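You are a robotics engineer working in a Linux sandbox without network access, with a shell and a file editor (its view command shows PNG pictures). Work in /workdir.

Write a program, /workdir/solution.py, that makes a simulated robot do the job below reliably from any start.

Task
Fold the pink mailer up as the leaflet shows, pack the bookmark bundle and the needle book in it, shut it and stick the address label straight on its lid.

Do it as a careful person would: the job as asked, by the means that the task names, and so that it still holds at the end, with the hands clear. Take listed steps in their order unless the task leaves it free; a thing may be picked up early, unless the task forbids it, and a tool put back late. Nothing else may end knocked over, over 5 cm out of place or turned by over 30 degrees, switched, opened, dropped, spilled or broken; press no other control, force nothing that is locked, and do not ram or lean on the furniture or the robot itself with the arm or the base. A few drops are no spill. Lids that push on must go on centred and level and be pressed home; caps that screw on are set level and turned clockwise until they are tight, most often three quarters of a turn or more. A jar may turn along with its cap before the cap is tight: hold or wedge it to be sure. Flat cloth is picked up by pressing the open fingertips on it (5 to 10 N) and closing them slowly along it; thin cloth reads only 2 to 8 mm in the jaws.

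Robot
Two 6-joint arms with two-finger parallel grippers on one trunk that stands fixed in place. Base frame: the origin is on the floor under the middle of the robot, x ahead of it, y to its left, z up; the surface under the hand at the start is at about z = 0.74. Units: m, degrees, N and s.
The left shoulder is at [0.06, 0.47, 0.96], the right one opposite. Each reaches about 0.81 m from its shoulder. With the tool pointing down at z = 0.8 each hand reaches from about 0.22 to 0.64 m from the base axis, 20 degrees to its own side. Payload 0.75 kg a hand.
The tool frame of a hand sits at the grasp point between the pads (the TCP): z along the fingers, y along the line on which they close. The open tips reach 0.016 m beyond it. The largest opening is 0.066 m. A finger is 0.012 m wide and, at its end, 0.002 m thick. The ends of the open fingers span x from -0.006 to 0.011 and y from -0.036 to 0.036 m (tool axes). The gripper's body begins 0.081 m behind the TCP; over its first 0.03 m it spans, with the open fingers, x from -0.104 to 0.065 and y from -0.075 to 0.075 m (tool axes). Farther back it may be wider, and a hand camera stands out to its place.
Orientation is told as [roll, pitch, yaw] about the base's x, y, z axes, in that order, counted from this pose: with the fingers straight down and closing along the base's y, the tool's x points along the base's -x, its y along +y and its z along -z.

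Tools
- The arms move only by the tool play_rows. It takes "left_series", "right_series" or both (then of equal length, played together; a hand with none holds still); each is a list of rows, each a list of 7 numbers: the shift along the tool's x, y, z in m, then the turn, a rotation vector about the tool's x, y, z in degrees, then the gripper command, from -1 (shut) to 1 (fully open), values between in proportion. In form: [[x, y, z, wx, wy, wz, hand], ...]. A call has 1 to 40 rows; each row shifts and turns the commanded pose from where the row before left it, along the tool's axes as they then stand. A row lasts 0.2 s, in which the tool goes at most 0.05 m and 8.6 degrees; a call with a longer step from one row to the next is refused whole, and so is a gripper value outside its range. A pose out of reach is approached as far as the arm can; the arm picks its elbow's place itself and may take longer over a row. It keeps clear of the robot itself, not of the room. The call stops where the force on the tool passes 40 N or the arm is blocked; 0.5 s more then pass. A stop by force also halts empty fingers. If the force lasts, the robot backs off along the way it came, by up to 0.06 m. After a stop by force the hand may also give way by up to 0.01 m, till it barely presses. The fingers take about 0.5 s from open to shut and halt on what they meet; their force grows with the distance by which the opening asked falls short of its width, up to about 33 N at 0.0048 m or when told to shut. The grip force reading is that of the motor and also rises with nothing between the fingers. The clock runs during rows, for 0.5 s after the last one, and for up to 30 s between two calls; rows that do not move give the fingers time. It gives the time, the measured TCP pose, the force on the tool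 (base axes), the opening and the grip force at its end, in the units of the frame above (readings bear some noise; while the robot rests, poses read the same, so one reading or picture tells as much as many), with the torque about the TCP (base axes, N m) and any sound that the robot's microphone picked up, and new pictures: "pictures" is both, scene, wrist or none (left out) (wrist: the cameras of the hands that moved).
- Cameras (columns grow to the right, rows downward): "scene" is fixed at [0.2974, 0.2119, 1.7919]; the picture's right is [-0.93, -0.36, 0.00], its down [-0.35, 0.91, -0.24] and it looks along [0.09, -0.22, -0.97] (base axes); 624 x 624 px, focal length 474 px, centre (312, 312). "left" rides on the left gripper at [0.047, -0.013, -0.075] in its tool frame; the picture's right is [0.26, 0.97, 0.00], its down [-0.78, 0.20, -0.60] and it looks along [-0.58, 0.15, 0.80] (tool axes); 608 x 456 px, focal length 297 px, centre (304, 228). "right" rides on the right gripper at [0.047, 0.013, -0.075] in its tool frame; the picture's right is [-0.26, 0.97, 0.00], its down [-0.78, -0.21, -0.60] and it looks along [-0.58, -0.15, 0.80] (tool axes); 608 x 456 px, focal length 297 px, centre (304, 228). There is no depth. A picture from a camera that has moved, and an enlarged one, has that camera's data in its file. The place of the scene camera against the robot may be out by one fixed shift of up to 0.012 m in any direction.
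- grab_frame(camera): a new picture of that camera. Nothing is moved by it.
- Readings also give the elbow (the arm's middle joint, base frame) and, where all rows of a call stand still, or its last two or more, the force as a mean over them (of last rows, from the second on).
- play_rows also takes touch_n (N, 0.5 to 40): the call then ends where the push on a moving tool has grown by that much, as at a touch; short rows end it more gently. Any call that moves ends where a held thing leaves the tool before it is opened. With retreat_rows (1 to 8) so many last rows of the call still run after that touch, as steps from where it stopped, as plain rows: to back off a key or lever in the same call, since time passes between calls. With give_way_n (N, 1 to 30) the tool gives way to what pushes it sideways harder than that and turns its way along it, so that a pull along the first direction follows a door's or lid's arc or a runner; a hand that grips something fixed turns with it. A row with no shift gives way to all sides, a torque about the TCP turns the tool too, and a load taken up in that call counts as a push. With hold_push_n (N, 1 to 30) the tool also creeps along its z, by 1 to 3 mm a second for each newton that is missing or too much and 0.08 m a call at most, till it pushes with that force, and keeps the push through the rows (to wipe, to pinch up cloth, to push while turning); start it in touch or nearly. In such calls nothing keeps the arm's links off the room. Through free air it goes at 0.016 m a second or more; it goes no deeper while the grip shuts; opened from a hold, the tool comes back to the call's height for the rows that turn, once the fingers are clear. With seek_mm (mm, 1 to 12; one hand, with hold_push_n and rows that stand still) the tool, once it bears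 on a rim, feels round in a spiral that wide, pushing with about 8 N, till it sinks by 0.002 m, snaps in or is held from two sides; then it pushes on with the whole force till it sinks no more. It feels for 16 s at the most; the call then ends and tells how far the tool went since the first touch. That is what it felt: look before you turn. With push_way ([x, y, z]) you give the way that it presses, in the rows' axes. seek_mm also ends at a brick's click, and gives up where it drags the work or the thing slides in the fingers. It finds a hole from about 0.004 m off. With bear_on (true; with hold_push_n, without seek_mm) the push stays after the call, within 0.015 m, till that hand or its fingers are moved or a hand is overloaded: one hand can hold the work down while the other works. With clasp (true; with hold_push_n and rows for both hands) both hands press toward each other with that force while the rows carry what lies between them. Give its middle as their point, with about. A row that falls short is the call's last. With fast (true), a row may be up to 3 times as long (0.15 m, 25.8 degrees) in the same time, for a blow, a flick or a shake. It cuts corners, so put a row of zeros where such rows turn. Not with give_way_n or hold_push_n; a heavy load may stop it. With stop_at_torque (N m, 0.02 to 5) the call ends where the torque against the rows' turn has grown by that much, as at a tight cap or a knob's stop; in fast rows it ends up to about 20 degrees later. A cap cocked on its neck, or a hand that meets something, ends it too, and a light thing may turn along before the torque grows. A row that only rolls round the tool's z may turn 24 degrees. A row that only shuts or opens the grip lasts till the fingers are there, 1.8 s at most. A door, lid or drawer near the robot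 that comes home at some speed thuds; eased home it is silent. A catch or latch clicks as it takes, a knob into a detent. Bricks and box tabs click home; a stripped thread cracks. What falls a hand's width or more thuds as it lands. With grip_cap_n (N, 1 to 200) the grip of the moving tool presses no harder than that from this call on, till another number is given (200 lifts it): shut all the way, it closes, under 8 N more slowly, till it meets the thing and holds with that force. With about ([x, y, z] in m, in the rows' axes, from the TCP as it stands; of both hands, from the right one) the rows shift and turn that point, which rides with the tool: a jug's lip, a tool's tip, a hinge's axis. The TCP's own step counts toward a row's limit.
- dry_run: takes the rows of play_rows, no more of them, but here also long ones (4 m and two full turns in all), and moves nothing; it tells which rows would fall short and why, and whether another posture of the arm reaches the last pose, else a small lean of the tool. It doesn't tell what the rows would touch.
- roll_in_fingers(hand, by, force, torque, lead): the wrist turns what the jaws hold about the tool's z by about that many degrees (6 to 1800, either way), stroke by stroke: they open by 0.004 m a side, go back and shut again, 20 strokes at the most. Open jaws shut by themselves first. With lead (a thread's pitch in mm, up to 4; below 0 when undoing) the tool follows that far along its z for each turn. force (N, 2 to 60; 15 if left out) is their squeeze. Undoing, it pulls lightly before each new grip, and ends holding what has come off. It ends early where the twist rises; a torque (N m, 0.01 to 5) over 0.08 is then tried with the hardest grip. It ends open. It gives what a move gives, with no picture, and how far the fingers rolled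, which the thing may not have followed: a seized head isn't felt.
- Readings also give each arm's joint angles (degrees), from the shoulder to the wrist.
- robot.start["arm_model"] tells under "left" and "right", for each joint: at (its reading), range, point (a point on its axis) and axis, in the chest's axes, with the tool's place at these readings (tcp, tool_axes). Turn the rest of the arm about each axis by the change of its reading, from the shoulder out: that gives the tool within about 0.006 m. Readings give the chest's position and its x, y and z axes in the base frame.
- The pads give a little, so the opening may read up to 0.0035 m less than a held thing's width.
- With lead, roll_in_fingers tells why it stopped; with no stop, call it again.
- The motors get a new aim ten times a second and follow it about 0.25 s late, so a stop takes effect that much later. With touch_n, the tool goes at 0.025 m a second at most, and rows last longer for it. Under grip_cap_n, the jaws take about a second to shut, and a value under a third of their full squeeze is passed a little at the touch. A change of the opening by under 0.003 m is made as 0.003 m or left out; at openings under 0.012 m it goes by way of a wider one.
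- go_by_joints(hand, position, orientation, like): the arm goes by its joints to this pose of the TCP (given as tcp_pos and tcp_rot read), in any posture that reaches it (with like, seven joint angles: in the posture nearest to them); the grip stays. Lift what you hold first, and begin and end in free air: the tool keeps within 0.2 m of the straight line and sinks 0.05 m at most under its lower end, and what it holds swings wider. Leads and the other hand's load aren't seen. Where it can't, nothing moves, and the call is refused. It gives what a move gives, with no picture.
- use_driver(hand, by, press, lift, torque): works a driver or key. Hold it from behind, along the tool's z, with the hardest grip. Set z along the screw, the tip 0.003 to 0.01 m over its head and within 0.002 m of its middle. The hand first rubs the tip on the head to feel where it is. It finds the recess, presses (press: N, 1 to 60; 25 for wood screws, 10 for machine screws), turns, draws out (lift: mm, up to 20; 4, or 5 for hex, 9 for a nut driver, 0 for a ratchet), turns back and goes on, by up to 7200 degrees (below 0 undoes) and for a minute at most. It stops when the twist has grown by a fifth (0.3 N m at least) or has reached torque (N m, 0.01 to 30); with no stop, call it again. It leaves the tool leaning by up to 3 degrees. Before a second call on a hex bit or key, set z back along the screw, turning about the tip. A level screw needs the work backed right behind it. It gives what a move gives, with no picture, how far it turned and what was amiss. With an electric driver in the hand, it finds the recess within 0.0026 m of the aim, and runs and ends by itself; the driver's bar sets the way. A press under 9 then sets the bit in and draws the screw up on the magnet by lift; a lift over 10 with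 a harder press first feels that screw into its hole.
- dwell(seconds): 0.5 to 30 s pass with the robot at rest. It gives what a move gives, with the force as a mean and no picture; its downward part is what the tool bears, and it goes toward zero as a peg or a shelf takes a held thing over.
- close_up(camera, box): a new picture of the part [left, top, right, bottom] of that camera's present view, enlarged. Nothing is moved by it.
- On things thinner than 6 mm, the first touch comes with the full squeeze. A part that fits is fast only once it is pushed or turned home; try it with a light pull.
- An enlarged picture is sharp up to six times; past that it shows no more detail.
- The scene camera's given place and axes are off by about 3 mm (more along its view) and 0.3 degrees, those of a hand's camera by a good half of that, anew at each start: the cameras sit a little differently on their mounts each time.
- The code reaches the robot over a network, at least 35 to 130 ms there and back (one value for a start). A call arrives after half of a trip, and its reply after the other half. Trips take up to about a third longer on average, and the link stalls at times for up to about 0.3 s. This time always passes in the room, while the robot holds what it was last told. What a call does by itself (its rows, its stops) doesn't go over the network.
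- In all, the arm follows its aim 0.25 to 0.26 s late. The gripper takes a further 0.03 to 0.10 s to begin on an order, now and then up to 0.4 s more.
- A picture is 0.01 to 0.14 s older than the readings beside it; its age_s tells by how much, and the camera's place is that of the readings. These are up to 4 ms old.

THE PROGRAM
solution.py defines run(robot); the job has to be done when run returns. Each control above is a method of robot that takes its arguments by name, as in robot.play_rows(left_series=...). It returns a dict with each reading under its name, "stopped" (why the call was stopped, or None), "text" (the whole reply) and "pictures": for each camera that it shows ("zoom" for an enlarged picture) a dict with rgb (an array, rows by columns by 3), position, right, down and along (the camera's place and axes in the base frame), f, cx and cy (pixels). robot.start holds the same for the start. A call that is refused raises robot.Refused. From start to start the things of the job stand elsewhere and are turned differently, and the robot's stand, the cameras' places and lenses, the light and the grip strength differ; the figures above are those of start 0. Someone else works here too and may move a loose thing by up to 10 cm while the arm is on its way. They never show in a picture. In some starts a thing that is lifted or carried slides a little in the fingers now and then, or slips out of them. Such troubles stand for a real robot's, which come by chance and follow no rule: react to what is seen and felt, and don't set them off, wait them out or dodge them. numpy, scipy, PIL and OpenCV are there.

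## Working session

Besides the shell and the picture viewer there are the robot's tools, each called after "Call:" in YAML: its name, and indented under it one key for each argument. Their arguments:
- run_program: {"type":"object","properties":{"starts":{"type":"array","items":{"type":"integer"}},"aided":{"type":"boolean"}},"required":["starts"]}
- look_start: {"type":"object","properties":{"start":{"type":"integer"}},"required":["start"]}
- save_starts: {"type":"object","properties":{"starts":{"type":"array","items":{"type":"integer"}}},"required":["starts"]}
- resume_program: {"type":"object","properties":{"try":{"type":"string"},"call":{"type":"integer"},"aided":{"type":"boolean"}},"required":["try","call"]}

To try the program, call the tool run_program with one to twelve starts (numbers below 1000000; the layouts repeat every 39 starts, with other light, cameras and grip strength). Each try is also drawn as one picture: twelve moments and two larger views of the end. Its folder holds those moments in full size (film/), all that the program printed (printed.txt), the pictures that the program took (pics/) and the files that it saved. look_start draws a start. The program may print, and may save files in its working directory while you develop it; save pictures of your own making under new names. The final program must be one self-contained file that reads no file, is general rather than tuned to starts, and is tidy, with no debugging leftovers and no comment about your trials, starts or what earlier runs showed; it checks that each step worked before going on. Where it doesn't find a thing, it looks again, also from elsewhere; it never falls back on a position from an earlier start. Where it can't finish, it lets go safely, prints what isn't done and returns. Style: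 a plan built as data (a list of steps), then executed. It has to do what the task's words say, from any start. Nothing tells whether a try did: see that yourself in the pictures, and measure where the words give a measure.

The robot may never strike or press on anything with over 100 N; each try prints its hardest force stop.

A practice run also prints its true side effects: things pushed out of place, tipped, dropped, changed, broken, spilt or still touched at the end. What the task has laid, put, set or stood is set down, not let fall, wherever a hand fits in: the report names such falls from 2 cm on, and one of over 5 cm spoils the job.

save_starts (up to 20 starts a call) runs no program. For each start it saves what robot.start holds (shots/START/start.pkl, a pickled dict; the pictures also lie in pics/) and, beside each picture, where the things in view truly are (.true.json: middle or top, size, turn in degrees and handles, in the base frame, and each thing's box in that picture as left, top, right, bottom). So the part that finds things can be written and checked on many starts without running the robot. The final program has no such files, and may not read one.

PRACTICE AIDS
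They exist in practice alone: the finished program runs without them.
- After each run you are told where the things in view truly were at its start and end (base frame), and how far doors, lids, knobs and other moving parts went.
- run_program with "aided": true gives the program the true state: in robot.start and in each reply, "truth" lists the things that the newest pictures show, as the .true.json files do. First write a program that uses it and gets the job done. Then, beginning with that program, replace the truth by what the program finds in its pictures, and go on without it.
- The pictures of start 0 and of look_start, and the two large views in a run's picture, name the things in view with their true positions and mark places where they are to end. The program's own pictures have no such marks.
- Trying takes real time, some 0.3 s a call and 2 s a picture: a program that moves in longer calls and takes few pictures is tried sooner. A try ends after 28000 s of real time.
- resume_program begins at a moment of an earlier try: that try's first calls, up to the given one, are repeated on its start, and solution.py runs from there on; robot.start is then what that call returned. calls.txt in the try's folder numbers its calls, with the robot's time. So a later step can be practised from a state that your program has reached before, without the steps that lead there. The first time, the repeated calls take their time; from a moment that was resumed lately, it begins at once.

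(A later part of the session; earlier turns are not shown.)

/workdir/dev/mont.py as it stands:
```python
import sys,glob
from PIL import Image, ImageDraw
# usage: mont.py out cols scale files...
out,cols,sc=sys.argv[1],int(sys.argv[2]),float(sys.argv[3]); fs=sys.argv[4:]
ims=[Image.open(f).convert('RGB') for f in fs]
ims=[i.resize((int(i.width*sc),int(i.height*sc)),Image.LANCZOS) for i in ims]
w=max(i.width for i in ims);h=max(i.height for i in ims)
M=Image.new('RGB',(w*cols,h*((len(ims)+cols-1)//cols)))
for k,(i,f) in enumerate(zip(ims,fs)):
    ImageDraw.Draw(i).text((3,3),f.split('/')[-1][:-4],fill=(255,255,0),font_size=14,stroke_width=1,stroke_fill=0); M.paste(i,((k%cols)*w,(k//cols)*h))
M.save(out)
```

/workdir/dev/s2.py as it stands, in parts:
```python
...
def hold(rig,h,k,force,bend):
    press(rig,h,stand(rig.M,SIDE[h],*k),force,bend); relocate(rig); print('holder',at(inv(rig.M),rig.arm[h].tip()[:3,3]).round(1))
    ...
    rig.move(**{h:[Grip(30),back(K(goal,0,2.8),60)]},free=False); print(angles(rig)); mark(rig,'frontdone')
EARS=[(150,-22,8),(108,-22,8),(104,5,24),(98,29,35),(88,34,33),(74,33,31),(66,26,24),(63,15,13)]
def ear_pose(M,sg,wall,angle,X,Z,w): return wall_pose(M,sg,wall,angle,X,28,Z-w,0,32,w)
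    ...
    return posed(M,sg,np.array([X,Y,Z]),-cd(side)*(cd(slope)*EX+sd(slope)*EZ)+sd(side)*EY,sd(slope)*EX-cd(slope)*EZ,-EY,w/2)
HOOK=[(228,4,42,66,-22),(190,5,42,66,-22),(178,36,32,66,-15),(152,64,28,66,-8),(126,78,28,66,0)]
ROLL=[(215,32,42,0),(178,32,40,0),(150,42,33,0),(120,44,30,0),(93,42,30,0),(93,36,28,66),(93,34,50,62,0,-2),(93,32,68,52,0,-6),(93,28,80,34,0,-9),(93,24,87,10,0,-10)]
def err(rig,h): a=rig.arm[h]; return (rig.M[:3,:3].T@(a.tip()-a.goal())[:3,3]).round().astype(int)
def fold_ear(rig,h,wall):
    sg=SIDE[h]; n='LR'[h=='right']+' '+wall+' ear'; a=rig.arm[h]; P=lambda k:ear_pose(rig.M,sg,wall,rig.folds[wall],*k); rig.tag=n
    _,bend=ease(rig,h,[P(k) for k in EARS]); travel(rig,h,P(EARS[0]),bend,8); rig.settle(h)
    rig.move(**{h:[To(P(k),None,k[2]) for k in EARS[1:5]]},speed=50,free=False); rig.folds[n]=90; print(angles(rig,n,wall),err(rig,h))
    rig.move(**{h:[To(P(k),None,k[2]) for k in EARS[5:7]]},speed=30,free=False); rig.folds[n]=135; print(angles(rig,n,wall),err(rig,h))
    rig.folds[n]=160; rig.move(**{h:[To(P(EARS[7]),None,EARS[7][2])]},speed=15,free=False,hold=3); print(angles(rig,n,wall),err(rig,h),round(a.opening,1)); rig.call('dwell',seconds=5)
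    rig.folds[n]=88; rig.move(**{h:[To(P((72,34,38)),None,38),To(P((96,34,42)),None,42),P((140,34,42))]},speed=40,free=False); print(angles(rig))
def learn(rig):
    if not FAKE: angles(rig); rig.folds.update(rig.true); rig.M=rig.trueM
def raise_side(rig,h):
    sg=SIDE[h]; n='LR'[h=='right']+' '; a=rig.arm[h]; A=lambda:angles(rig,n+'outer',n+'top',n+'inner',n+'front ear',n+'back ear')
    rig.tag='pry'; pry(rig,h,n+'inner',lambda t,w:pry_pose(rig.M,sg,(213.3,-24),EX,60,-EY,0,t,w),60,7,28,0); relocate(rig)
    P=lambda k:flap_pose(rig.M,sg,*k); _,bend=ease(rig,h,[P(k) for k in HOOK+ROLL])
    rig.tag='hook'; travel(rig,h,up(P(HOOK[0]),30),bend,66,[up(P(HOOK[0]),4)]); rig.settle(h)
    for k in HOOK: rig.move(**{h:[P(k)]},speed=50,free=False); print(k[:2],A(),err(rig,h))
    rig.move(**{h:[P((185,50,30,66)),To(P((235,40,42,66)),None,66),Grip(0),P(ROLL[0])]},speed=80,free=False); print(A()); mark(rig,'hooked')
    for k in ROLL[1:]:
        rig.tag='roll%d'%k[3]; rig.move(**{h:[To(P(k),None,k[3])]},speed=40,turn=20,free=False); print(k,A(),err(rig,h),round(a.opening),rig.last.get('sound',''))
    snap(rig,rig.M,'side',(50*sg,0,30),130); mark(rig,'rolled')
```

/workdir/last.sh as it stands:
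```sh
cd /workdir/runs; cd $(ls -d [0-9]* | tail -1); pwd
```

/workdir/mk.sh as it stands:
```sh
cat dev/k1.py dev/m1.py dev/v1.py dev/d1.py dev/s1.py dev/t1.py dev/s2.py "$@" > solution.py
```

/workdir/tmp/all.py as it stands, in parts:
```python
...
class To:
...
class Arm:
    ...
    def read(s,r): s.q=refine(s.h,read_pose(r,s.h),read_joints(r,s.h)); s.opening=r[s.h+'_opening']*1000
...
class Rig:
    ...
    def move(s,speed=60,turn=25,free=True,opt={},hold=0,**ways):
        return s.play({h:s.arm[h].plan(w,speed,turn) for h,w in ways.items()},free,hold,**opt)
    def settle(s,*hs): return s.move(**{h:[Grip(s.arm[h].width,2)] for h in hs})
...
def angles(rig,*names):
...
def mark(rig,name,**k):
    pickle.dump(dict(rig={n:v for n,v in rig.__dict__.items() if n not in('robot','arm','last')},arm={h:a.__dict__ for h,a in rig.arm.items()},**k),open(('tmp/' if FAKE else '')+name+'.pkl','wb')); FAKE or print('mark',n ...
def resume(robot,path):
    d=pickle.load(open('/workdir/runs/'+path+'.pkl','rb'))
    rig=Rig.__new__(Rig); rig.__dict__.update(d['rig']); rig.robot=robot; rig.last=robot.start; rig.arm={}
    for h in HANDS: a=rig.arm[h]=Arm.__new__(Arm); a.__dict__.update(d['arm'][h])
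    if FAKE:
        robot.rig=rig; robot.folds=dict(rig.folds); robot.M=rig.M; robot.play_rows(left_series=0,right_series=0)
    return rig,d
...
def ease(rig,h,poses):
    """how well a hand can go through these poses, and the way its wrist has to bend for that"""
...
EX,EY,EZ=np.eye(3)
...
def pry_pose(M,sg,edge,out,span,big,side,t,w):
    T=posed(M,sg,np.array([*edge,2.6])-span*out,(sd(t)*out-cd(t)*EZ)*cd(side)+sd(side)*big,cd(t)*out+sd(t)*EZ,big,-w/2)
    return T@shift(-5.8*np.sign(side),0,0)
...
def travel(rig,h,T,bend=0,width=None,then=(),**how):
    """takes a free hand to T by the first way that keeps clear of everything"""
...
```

View /workdir/tmp/a.png

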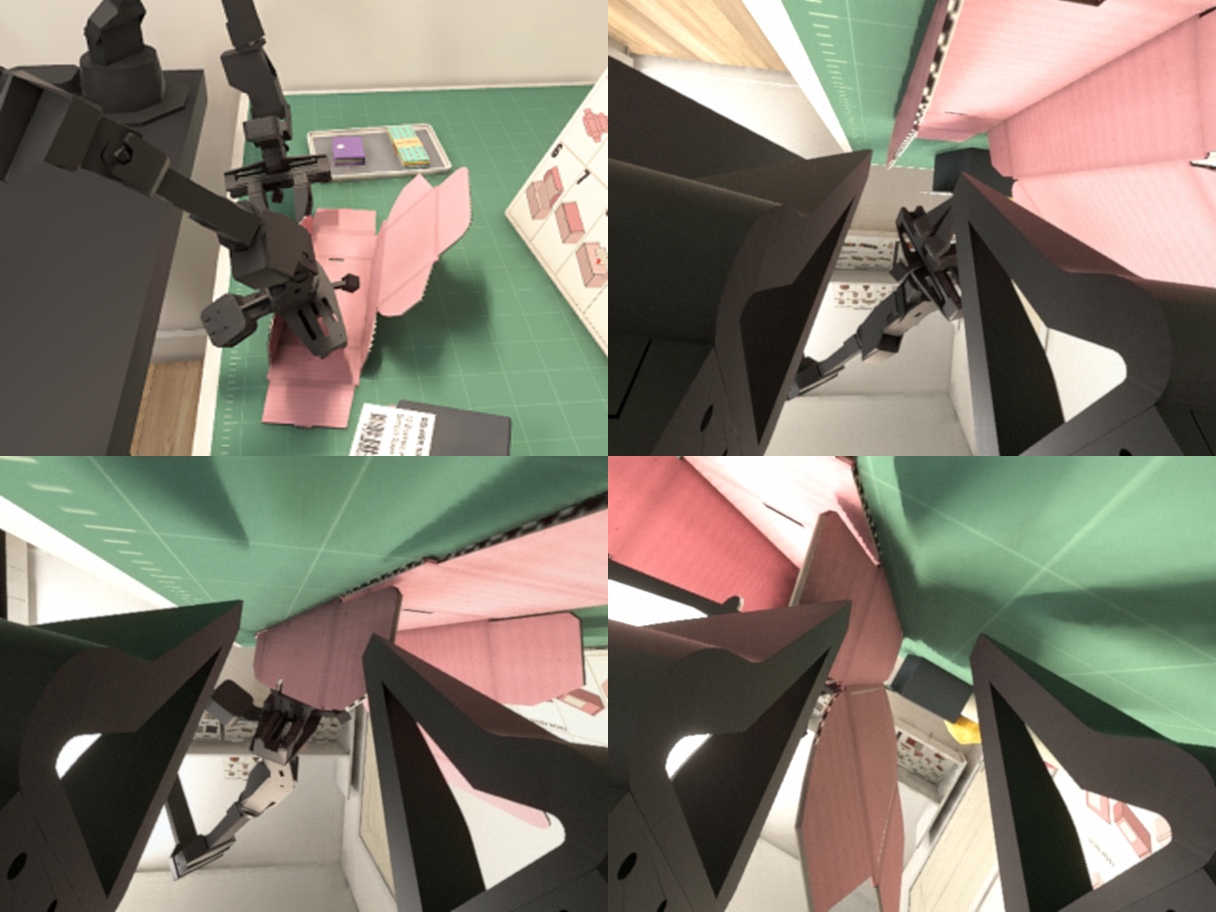

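```bash
cd /workdir && cat > dev/e19.py <<'E'
def run(robot):
    rig,_=resume(robot,'037_start24/frontdone'); rig.folds.update(front=81,back=76); learn(rig)
    hold(rig,'right',((42,-12,3),32,-5,-120),25,-1); h='left'; sg=-1; wall='front'; n='L front ear'; a=rig.arm[h]
    P=lambda k:ear_pose(rig.M,sg,wall,rig.folds[wall],*k)
    _,bend=ease(rig,h,[P(k) for k in EARS]); travel(rig,h,P(EARS[0]),bend,8); rig.settle(h); mark(rig,'earnear')
    for i,k in enumerate([(108,-22,8),(106,-8,16),(104,5,24),(101,17,30),(98,29,35),(88,34,33)]):
        r=rig.move(left=[To(P(k),None,k[2])],speed=50,free=False,opt=dict(pictures='wrist')); cv2.imwrite(f'w{i}.png',r['pictures']['left']['rgb'][...,::-1]); print(k,angles(rig,n,wall),err(rig,h),a.opening)
E
sh mk.sh dev/e19.py
```

```text
(no output)
```

Call:
resume_program:
  try: "037_start24"
  call: 189
  aided: true

```text
start 24: the program ran to its end; ended at 297 s after 22 calls; force stops 0; side effects: order box is still touched; order box front is still touched; order box left front ear is still touched; picture: runs/038_start24/film.png
truly, at the start (base frame, m): pink mailer middle [0.38, 0.101, 0.741], turned -79.0 degrees; bookmark bundle middle [0.538, 0.422, 0.753], turned -84.0 degrees; pink mailer inside top [0.384, 0.102, 0.743], turned -79.0 degrees; needle book middle [0.433, 0.414, 0.753], turned -90.0 degrees; address label middle [0.429, -0.276, 0.815], turned -107.0 degrees; pink mailer right front ear middle [0.322, -0.022, 0.741], turned to -0.0 degrees (shut 90.0, open 0.0); pink mailer right outer wall middle [0.402, -0.017, 0.741], turned to -0.0 degrees (shut 90.0, open 0.0); pink mailer front wall middle [0.301, 0.086, 0.741], turned to 0.0 degrees (shut 90.0, open 0.0); pink mailer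 right wall top middle [0.409, -0.05, 0.741], turned to -0.0 degrees (shut 90.0, open 0.0); pink mailer right inner wall middle [0.414, -0.081, 0.741], turned to -0.0 degrees (shut 90.0, open 0.0); white order tray middle [0.483, 0.418, 0.746], turned -86.0 degrees; pink mailer left lid wing middle [0.519, 0.23, 0.741], turned to 0.0 degrees (shut 90.0, open 0.0); pink mailer left back ear middle [0.437, 0.224, 0.741], turned to 0.0 degrees (shut 90.0, open 0.0); pink mailer left inner wall middle [0.345, 0.283, 0.741], turned to -0.0 degrees (shut 90.0, open 0.0); pink mailer right back ear middle [0.479, 0.008, 0.741], turned to 0.0 degrees (shut 90.0, open 0.0); pink mailer left wall top middle [0.351, 0.252, 0.741], turned to -0.0 degrees (shut 90.0, open 0.0)
truly, at the end (base frame, m): pink mailer middle [0.383, 0.028, 0.741], turned -100.0 degrees; bookmark bundle middle [0.538, 0.422, 0.753], turned -84.0 degrees; pink mailer inside top [0.387, 0.028, 0.743], turned -100.0 degrees; needle book middle [0.433, 0.414, 0.753], turned -90.0 degrees; address label middle [0.429, -0.276, 0.815], turned -107.0 degrees; pink mailer left front ear middle [0.357, 0.144, 0.769], turned to 11.1 degrees (shut 90.0, open 0.0); pink mailer front wall middle [0.333, 0.037, 0.771], turned to 91.3 degrees (shut 90.0, open 0.0); pink mailer right front ear middle [0.314, -0.071, 0.77], turned to -1.1 degrees (shut 90.0, open 0.0); pink mailer right outer wall middle [0.362, -0.09, 0.742], turned to 0.1 degrees (shut 90.0, open 0.0); pink mailer left outer wall middle [0.404, 0.147, 0.742], turned to 0.1 degrees (shut 90.0, open 0.0); pink mailer back wall middle [0.442, 0.018, 0.77], turned to 73.8 degrees (shut 90.0, open 0.0); pink mailer right back ear middle [0.423, -0.09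, 0.768], turned to -1.1 degrees (shut 90.0, open 0.0); pink mailer left wall top middle [0.41, 0.179, 0.742], turned to 0.9 degrees (shut 90.0, open 0.0); pink mailer right wall top middle [0.356, -0.123, 0.742], turned to -0.0 degrees (shut 90.0, open 0.0); pink mailer left inner wall middle [0.416, 0.211, 0.742], turned to 0.2 degrees (shut 90.0, open 0.0); pink mailer left back ear middle [0.461, 0.126, 0.768], turned to -1.1 degrees (shut 90.0, open 0.0)
truly, parts that move: pink mailer right front ear turns from 90 (shut) to 0 (open) degrees: -0 at the start, -9.4 to -0 on the way, -1.1 at the end; pink mailer right outer wall turns from 90 (shut) to 0 (open) degrees: -0 at the start, -0 to 0.3 on the way, 0.1 at the end; pink mailer front wall turns from 90 (shut) to 0 (open) degrees: 0 at the start, 0 to 139.4 on the way, 91.3 at the end; pink mailer right wall top turns from 90 (shut) to 0 (open) degrees: -0 at the start, -0 to -0 on the way, -0 at the end; pink mailer right inner wall turns from 90 (shut) to 0 (open) degrees: -0 at the start, -0 to -0 on the way, -0 at the end; pink mailer left lid wing turns from 90 (shut) to 0 (open) degrees: 0 at the start, 0 to 0 on the way, 0 at the end; pink mailer left back ear turns from 90 (shut) to 0 (open) degrees: 0 at the start, -1.2 to 0 on the way, -1.1 at the end; pink mailer left inner wall turns from 90 (shut) to 0 (open) degrees: -0 at the start, -0 to 0.2 on the way, 0.2 at the end
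holder [ 42.7 -13.2   3.5]
mark earnear 199
(108, -22, 8) front=81 LFE=-3 @[370  37 741]-90 [ 0 -1  0] 7.3
(106, -8, 16) front=81 LFE=7 @[370  37 741]-90 [ 0 -2 -1] 15.4
(104, 5, 24) front=88 LFE=16 @[370  37 741]-90 [ 0 -3 -1] 24.1
(101, 17, 30) front=88 LFE=23 @[373  35 741]-92 [-1 -5 -1] 29.7
(98, 29, 35) front=90 LFE=19 @[379  32 741]-96 [-1 -5 -2] 33.9
(88, 34, 33) front=91 LFE=11 @[383  28 741]-100 [-3 -3 -3] 33.9
```

```bash
cd /workdir && python3 dev/mont.py tmp/a.png 3 0.7 $(sh last.sh)/w?.png
```

```text
(no output)
```

View /workdir/tmp/a.png

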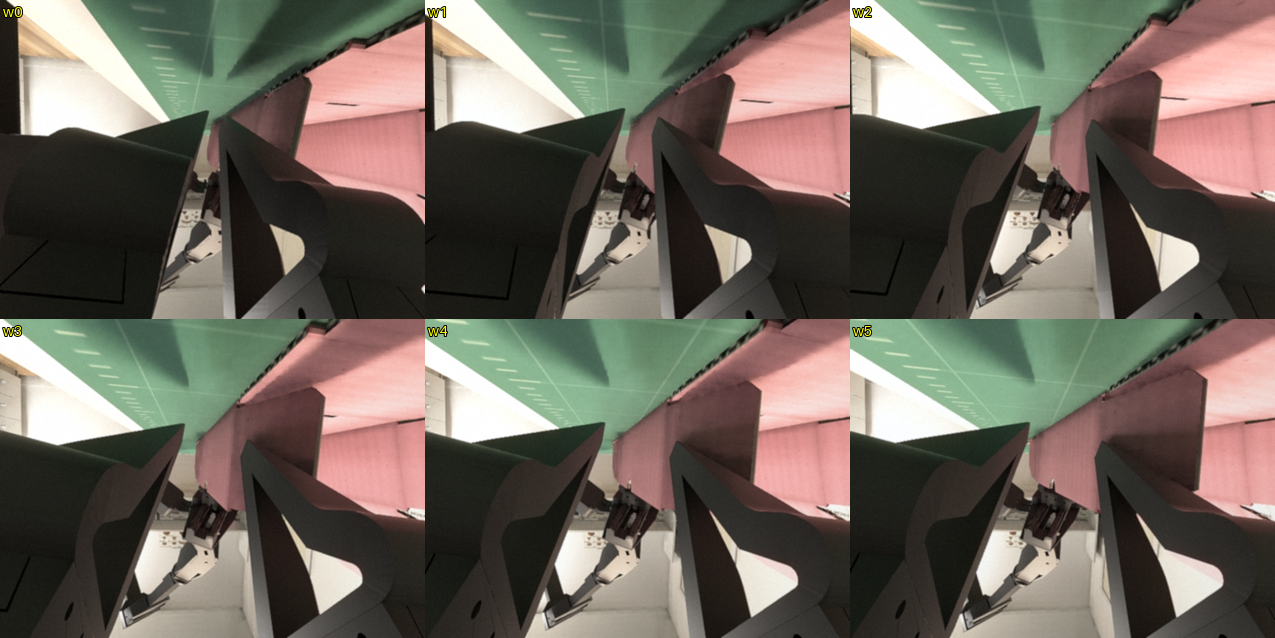

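```bash
cd /workdir && python3 - <<'E'
s=open('dev/s2.py').read()
s=s.replace("EARS=[(150,-22,8),(108,-22,8),(104,5,24),(98,29,35),(88,34,33),(74,33,31),(66,26,24),(63,15,13)]","EARS=[(155,-18,14),(121,-18,14),(120,6,26),(110,26,34),(92,36,35),(75,34,32),(65,26,24),(61,15,13)]")
s=s.replace("travel(rig,h,P(EARS[0]),bend,8)","travel(rig,h,P(EARS[0]),bend,14)")
s=s.replace("pry_pose(rig.M,sg,(213.3,-24),EX,60,-EY,0,t,w),60,7,28,0)","pry_pose(rig.M,sg,(213.3,19),EX,61.5,-EY,-12,t,w),61.5,11,33,0)")
s=s.replace("HOOK=[(228,4,42,66,-22),(190,5,42,66,-22),(178,36,32,66,-15),(152,64,28,66,-8),(126,78,28,66,0)]","HOOK=[(228,4,42,66,0),(204,4,42,66,0),(186,12,40,66,0),(176,36,32,66,0),(152,64,28,66,0),(126,78,28,66,0)]")
open('dev/s2.py','w').write(s)
E
cat > dev/e18.py <<'E'
def run(robot):
    rig,_=resume(robot,'037_start24/frontdone'); rig.folds.update(front=81,back=76); learn(rig)
    hold(rig,'right',((42,-12,3),32,-5,-120),25,-1)
    fold_ear(rig,'left','front'); learn(rig); fold_ear(rig,'left','back'); learn(rig); mark(rig,'ears')
    raise_side(rig,'left')
E
sh mk.sh dev/e18.py; python3 dev/fake.py 24 | cut -c1-200 | grep -v 'ear '
```

```text
   square 46 r SING0
   pry 14 l l.rail/L front ear:1 l.rail/L back ear:5
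   pry 10 l l.rail/L front ear:1 l.rail/L back ear:5
   hook 28 l SING2
   roll0 4 l l.rail/L inner:2
rows 329
```

Call:
resume_program:
  try: "037_start24"
  call: 189
  aided: true

```text
start 24: the program ran to its end; ended at 390 s after 88 calls; force stops 0; side effects: order box is still touched; order box left side is still touched; order box left inner is still touched; picture: runs/039_start24/film.png
truly, at the start (base frame, m): pink mailer middle [0.38, 0.101, 0.741], turned -79.0 degrees; bookmark bundle middle [0.538, 0.422, 0.753], turned -84.0 degrees; pink mailer inside top [0.384, 0.102, 0.743], turned -79.0 degrees; needle book middle [0.433, 0.414, 0.753], turned -90.0 degrees; address label middle [0.429, -0.276, 0.815], turned -107.0 degrees; pink mailer right front ear middle [0.322, -0.022, 0.741], turned to -0.0 degrees (shut 90.0, open 0.0); pink mailer right outer wall middle [0.402, -0.017, 0.741], turned to -0.0 degrees (shut 90.0, open 0.0); pink mailer front wall middle [0.301, 0.086, 0.741], turned to 0.0 degrees (shut 90.0, open 0.0); pink mailer right wall top middle [0.409, -0.05, 0.741], turned to -0.0 degrees (shut 90.0, open 0.0); pink mailer right inner wall middle [0.414, -0.081, 0.741], turned to -0.0 degrees (shut 90.0, open 0.0); white order tray middle [0.483, 0.418, 0.746], turned -86.0 degrees; pink mailer left lid wing middle [0.519, 0.23, 0.741], turned to 0.0 degrees (shut 90.0, open 0.0); pink mailer left back ear middle [0.437, 0.224, 0.741], turned to 0.0 degrees (shut 90.0, open 0.0); pink mailer left inner wall middle [0.345, 0.283, 0.741], turned to -0.0 degrees (shut 90.0, open 0.0); pink mailer right back ear middle [0.479, 0.008, 0.741], turned to 0.0 degrees (shut 90.0, open 0.0); pink mailer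 left wall top middle [0.351, 0.252, 0.741], turned to -0.0 degrees (shut 90.0, open 0.0)
truly, at the end (base frame, m): pink mailer middle [0.372, 0.035, 0.741], turned -92.0 degrees; bookmark bundle middle [0.538, 0.422, 0.753], turned -84.0 degrees; pink mailer inside top [0.376, 0.034, 0.743], turned -92.0 degrees; needle book middle [0.433, 0.414, 0.753], turned -90.0 degrees; address label middle [0.429, -0.276, 0.815], turned -107.0 degrees; pink mailer left inner wall middle [0.374, 0.111, 0.778], turned to 111.6 degrees (shut 90.0, open 0.0); pink mailer left wall top middle [0.375, 0.123, 0.803], turned to 49.0 degrees (shut 90.0, open 0.0); pink mailer left outer wall middle [0.375, 0.126, 0.771], turned to 89.4 degrees (shut 90.0, open 0.0); pink mailer left back ear middle [0.415, 0.121, 0.776], turned to 89.2 degrees (shut 90.0, open 0.0); pink mailer left front ear middle [0.334, 0.124, 0.776], turned to 89.2 degrees (shut 90.0, open 0.0); pink mailer front wall middle [0.309, 0.037, 0.769], turned to 68.5 degrees (shut 90.0, open 0.0); pink mailer right outer wall middle [0.367, -0.086, 0.742], turned to 0.2 degrees (shut 90.0, open 0.0); pink mailer right front ear middle [0.306, -0.073, 0.767], turned to -1.0 degrees (shut 90.0, open 0.0); pink mailer back wall middle [0.434, 0.032, 0.769], turned to 68.5 degrees (shut 90.0, open 0.0); pink mailer right back ear middle [0.43, -0.077, 0.767], turned to -1.0 degrees (shut 90.0, open 0.0); pink mailer right wall top middle [0.366, -0.119, 0.742], turned to -0.1 degrees (shut 90.0, open 0.0)
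truly, parts that move: pink mailer right front ear turns from 90 (shut) to 0 (open) degrees: -0 at the start, -1.1 to -0 on the way, -1 at the end; pink mailer right outer wall turns from 90 (shut) to 0 (open) degrees: -0 at the start, -0 to 0.2 on the way, 0.2 at the end; pink mailer front wall turns from 90 (shut) to 0 (open) degrees: 0 at the start, 0 to 84.6 on the way, 68.5 at the end; pink mailer right wall top turns from 90 (shut) to 0 (open) degrees: -0 at the start, -0.1 to -0 on the way, -0.1 at the end; pink mailer right inner wall turns from 90 (shut) to 0 (open) degrees: -0 at the start, -0 to -0 on the way, -0 at the end; pink mailer left lid wing turns from 90 (shut) to 0 (open) degrees: 0 at the start, 0 to 12.2 on the way, 11.5 at the end; pink mailer left back ear turns from 90 (shut) to 0 (open) degrees: 0 at the start, -1.1 to 164.4 on the way, 89.2 at the end; pink mailer left inner wall turns from 90 (shut) to 0 (open) degrees: -0 at the start, -0 to 111.6 on the way, 111.6 at the end
holder [ 43.2 -13.3   3.4]
front=84 LFE=88 @[370  37 741]-90 [-3  0 -1]
front=83 LFE=138 @[371  36 741]-91 [-4  1 -2]
front=76 LFE=160 @[372  36 741]-92 [-4 -1 -4] 13.3
front=74 back=75 LFE=93 @[372  35 741]-92
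back=82 LBE=84 @[372  35 741]-92 [-5  1 -5]
back=74 LBE=138 @[372  35 741]-92 [-5  2 -2]
back=76 LBE=164 @[371  35 741]-91 [-2  2 -2] 11.2
front=74 back=75 LFE=93 LBE=96 LW=12 @[371  35 741]-91
mark ears 229
pry L inner 59.2 54.6 LI=35 @[371  35 741]-92 LI=13 @[371  35 741]-92
(228, 4) LFE=93 LO=0 LT=-1 LI=13 @[371  35 741]-92 [0 0 1]
(204, 4) LFE=93 LBE=96 LO=0 LT=-0 LI=13 @[371  35 741]-92 [ 1 -1  2]
(186, 12) LFE=93 LBE=96 LO=4 LT=2 LI=17 @[371  35 741]-92 [ 0 -1 -1]
(176, 36) LFE=93 LBE=96 LO=13 LT=4 LI=18 @[371  35 741]-92 [-2 -1 -2]
(152, 64) LFE=93 LBE=96 LO=34 LT=7 LI=23 @[371  35 741]-92 [-4  2 -3]
(126, 78) LFE=93 LBE=96 LO=57 LT=6 LI=21 @[371  35 741]-92 [-3  1 -2]
LFE=93 LO=25 LT=1 LI=15 @[371  35 741]-92
mark hooked 258
(178, 32, 40, 0) LFE=93 LBE=96 LO=25 LT=1 LI=15 @[371  35 741]-92 [-1 -1  1] 0 
(150, 42, 33, 0) LFE=93 LBE=96 LO=36 LT=2 LI=16 @[371  35 741]-92 [-1  0  0] 0 
(120, 44, 30, 0) LFE=93 LBE=96 LO=53 LT=1 LI=14 @[371  35 741]-92 [-3  2 -1] 0 
(93, 42, 30, 0) LFE=93 LBE=96 LO=85 LT=1 LI=14 @[371  35 741]-92 [-4  2 -1] 0 
(93, 36, 28, 66) LFE=124 LBE=124 LO=98 LT=9 LI=24 @[371  35 741]-92 [-4  3 -3] 66 
(93, 34, 50, 62, 0, -2) LFE=128 LBE=128 LO=99 LT=37 LI=34 @[371  35 741]-92 [-3  2 -2] 63 
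(93, 32, 68, 52, 0, -6) LFE=120 LBE=119 LO=98 LT=67 LI=35 @[371  35 741]-92 [-2  2  0] 52 
(93, 28, 80, 34, 0, -9) LFE=111 LBE=111 LO=98 LT=30 LI=92 @[372  35 741]-92 [ 4  3 11] 36 
(93, 24, 87, 10, 0, -10) LFE=89 LBE=89 LO=89 LT=49 LI=112 @[372  35 741]-92 [2 4 7] 19 
mark rolled 277
```

```bash
cd /workdir && ls && wc -l dev/*.py && cat mk.sh && cat dev/k1.py
```

```text
dev
last.sh
mk.sh
pics
runs
shots
solution.py
start0
tmp
   58 dev/d1.py
   39 dev/e1.py
   23 dev/e10.py
   18 dev/e11.py
   15 dev/e12.py
   27 dev/e13.py
    3 dev/e14.py
   13 dev/e15.py
   27 dev/e16.py
    3 dev/e17.py
    5 dev/e18.py
    7 dev/e19.py
   22 dev/e2.py
   12 dev/e3.py
   30 dev/e4.py
   12 dev/e5.py
   23 dev/e6.py
   22 dev/e7.py
   33 dev/e8.py
   23 dev/e9.py
   38 dev/fake.py
   56 dev/geo.py
   45 dev/k0.py
   70 dev/k1.py
  125 dev/m0.py
  114 dev/m1.py
   11 dev/mont.py
  112 dev/s1.py
   53 dev/s2.py
   54 dev/t1.py
   40 dev/v0.py
   57 dev/v1.py
 1190 total
cat dev/k1.py dev/m1.py dev/v1.py dev/d1.py dev/s1.py dev/t1.py dev/s2.py "$@" > solution.py
import pickle
import cv2
import numpy as np
from scipy.ndimage import map_coordinates
from scipy.optimize import least_squares
from scipy.spatial import cKDTree
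from scipy.spatial.transform import Rotation
np.set_printoptions(precision=3,suppress=True,linewidth=160,legacy='1.25')
# All lengths in mm, all angles in degrees.
DOWN=np.diag([-1.,1,-1])
HANDS=('left','right')
def sd(a): return np.sin(np.radians(a))
def cd(a): return np.cos(np.radians(a))
def atan2d(y,x): return np.degrees(np.arctan2(y,x))
def wrap(a): return (a+180)%360-180
def unit(v): v=np.array(v,float); return v/np.linalg.norm(v)
def pose(p=(0,0,0),R=None):
    T=np.eye(4); T[:3,3]=p
    if R is not None: T[:3,:3]=R
    return T
def shift(x,y,z): return pose((x,y,z))
def Rx(a): c,s=cd(a),sd(a); return np.array([[1,0,0,0],[0,c,-s,0],[0,s,c,0],[0,0,0,1.]])
def Ry(a): c,s=cd(a),sd(a); return np.array([[c,0,s,0],[0,1,0,0],[-s,0,c,0],[0,0,0,1.]])
def Rz(a): c,s=cd(a),sd(a); return np.array([[c,-s,0,0],[s,c,0,0],[0,0,1,0],[0,0,0,1.]])
def rv(v): return cv2.Rodrigues(np.radians(np.array(v,float)))[0]
def logR(R): return Rotation.from_matrix(R).as_rotvec(degrees=True)
def twist(x): return pose(x[:3],rv(x[3:6]))
def inv(T): return pose(-T[:3,:3].T@T[:3,3],T[:3,:3].T)
def at(T,p): return np.asarray(p,float)@T[:3,:3].T+T[:3,3]
def ortho(R): u,_,v=np.linalg.svd(R); return u@v
def between(A,B,t): return pose(A[:3,3]*(1-t)+B[:3,3]*t,A[:3,:3]@rv(t*logR(A[:3,:3].T@B[:3,:3])))
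def apart(A,B): return np.linalg.norm(A[:3,3]-B[:3,3]),np.linalg.norm(logR(A[:3,:3].T@B[:3,:3]))
def aim(p,z,y):
    z=unit(z); y=unit(np.array(y,float)-z*np.dot(y,z)); return pose(p,np.c_[np.cross(y,z),y,z])
def read_pose(r,h): return pose(np.array(r[h+'_tcp_pos'])*1000,Rotation.from_euler('xyz',r[h+'_tcp_rot'],degrees=True).as_matrix()@DOWN)
SHOULDER={'left':np.array([60.,470,960]),'right':np.array([60.,-470,960])}
UPPER,ELBOW,FORE,HAND=300.,59.6,300.,199.8
LIMITS=np.array([[-175,175],[-104,70],[2,178],[-175,175],[-105,126],[-175,175.]])
def read_joints(r,h):
    s=-1 if h=='left' else 1
    return np.array(r[h+'_joint angles'])[[0,1,3,4,5,6]]*[s,1,1,s,1,s]
def links(h,q):
    """frames at shoulder (2), elbow, forearm, wrist, TCP"""
    A=pose(SHOULDER[h])@Rz(q[0]); B=A@Ry(q[1]); C=B@shift(ELBOW,0,UPPER)@Ry(q[2]); D=C@shift(0,0,FORE)@Rz(q[3]); E=D@Ry(q[4])
    return A,B,C,D,E,E@Rz(q[5])@shift(0,0,HAND)
def fk(h,q): return links(h,q)[5]
def jacobian(h,q,p):
    L=links(h,q); ax=np.array([F[:3,k] for F,k in zip(L,(2,1,1,2,1,2))])
    return np.cross(ax,p-np.array([F[:3,3] for F in L])).T
def ik(h,T):
    """both wrist postures; None if too far"""
    w=T[:3,3]-HAND*T[:3,2]-SHOULDER[h]; r=np.hypot(w[0],w[1]); d=np.linalg.norm(w); u=np.hypot(UPPER,ELBOW); e=atan2d(ELBOW,UPPER)
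    if d>u+FORE-.5: return []
    bend=np.degrees(np.arccos((d*d-u*u-FORE**2)/(2*u*FORE)))
    q1,q2,q3=atan2d(w[1],w[0]),atan2d(r,w[2])-atan2d(FORE*sd(bend),u+FORE*cd(bend))-e,bend+e
    R=(Rz(q1)@Ry(q2+q3))[:3,:3].T@T[:3,:3]
    a,b,c=atan2d(R[1,2],R[0,2]),atan2d(np.hypot(R[0,2],R[1,2]),R[2,2]),atan2d(R[2,1],-R[2,0])
    return [np.array([q1,q2,q3,a,b,c]),np.array([q1,q2,q3,wrap(a+180),-b,wrap(c+180)])]
def refine(h,T,q):
    for _ in range(3):
        L=links(h,q); F=L[5]; ax=np.array([A[:3,k] for A,k in zip(L,(2,1,1,2,1,2))])
        J=np.vstack([np.radians(jacobian(h,q,F[:3,3])),ax.T*3]); e=np.r_[T[:3,3]-F[:3,3],3*logR(T[:3,:3]@F[:3,:3].T)]
        q=q+np.linalg.solve(J.T@J+.05*np.eye(6),J.T@e)
    return q
FAKE=False
def hand(p,z,y,big,off=0):
    """fingers along z, closing along y, big camera toward big; the point off along y from the middle of the tips is at p"""
    T=aim(p,z,y)@shift(0,-off,0)
    return T@Rz(180) if T[:3,0]@big>0 else T
def lean(t,az): return np.array([-sd(t)*cd(az),-sd(t)*sd(az),-cd(t)])
```

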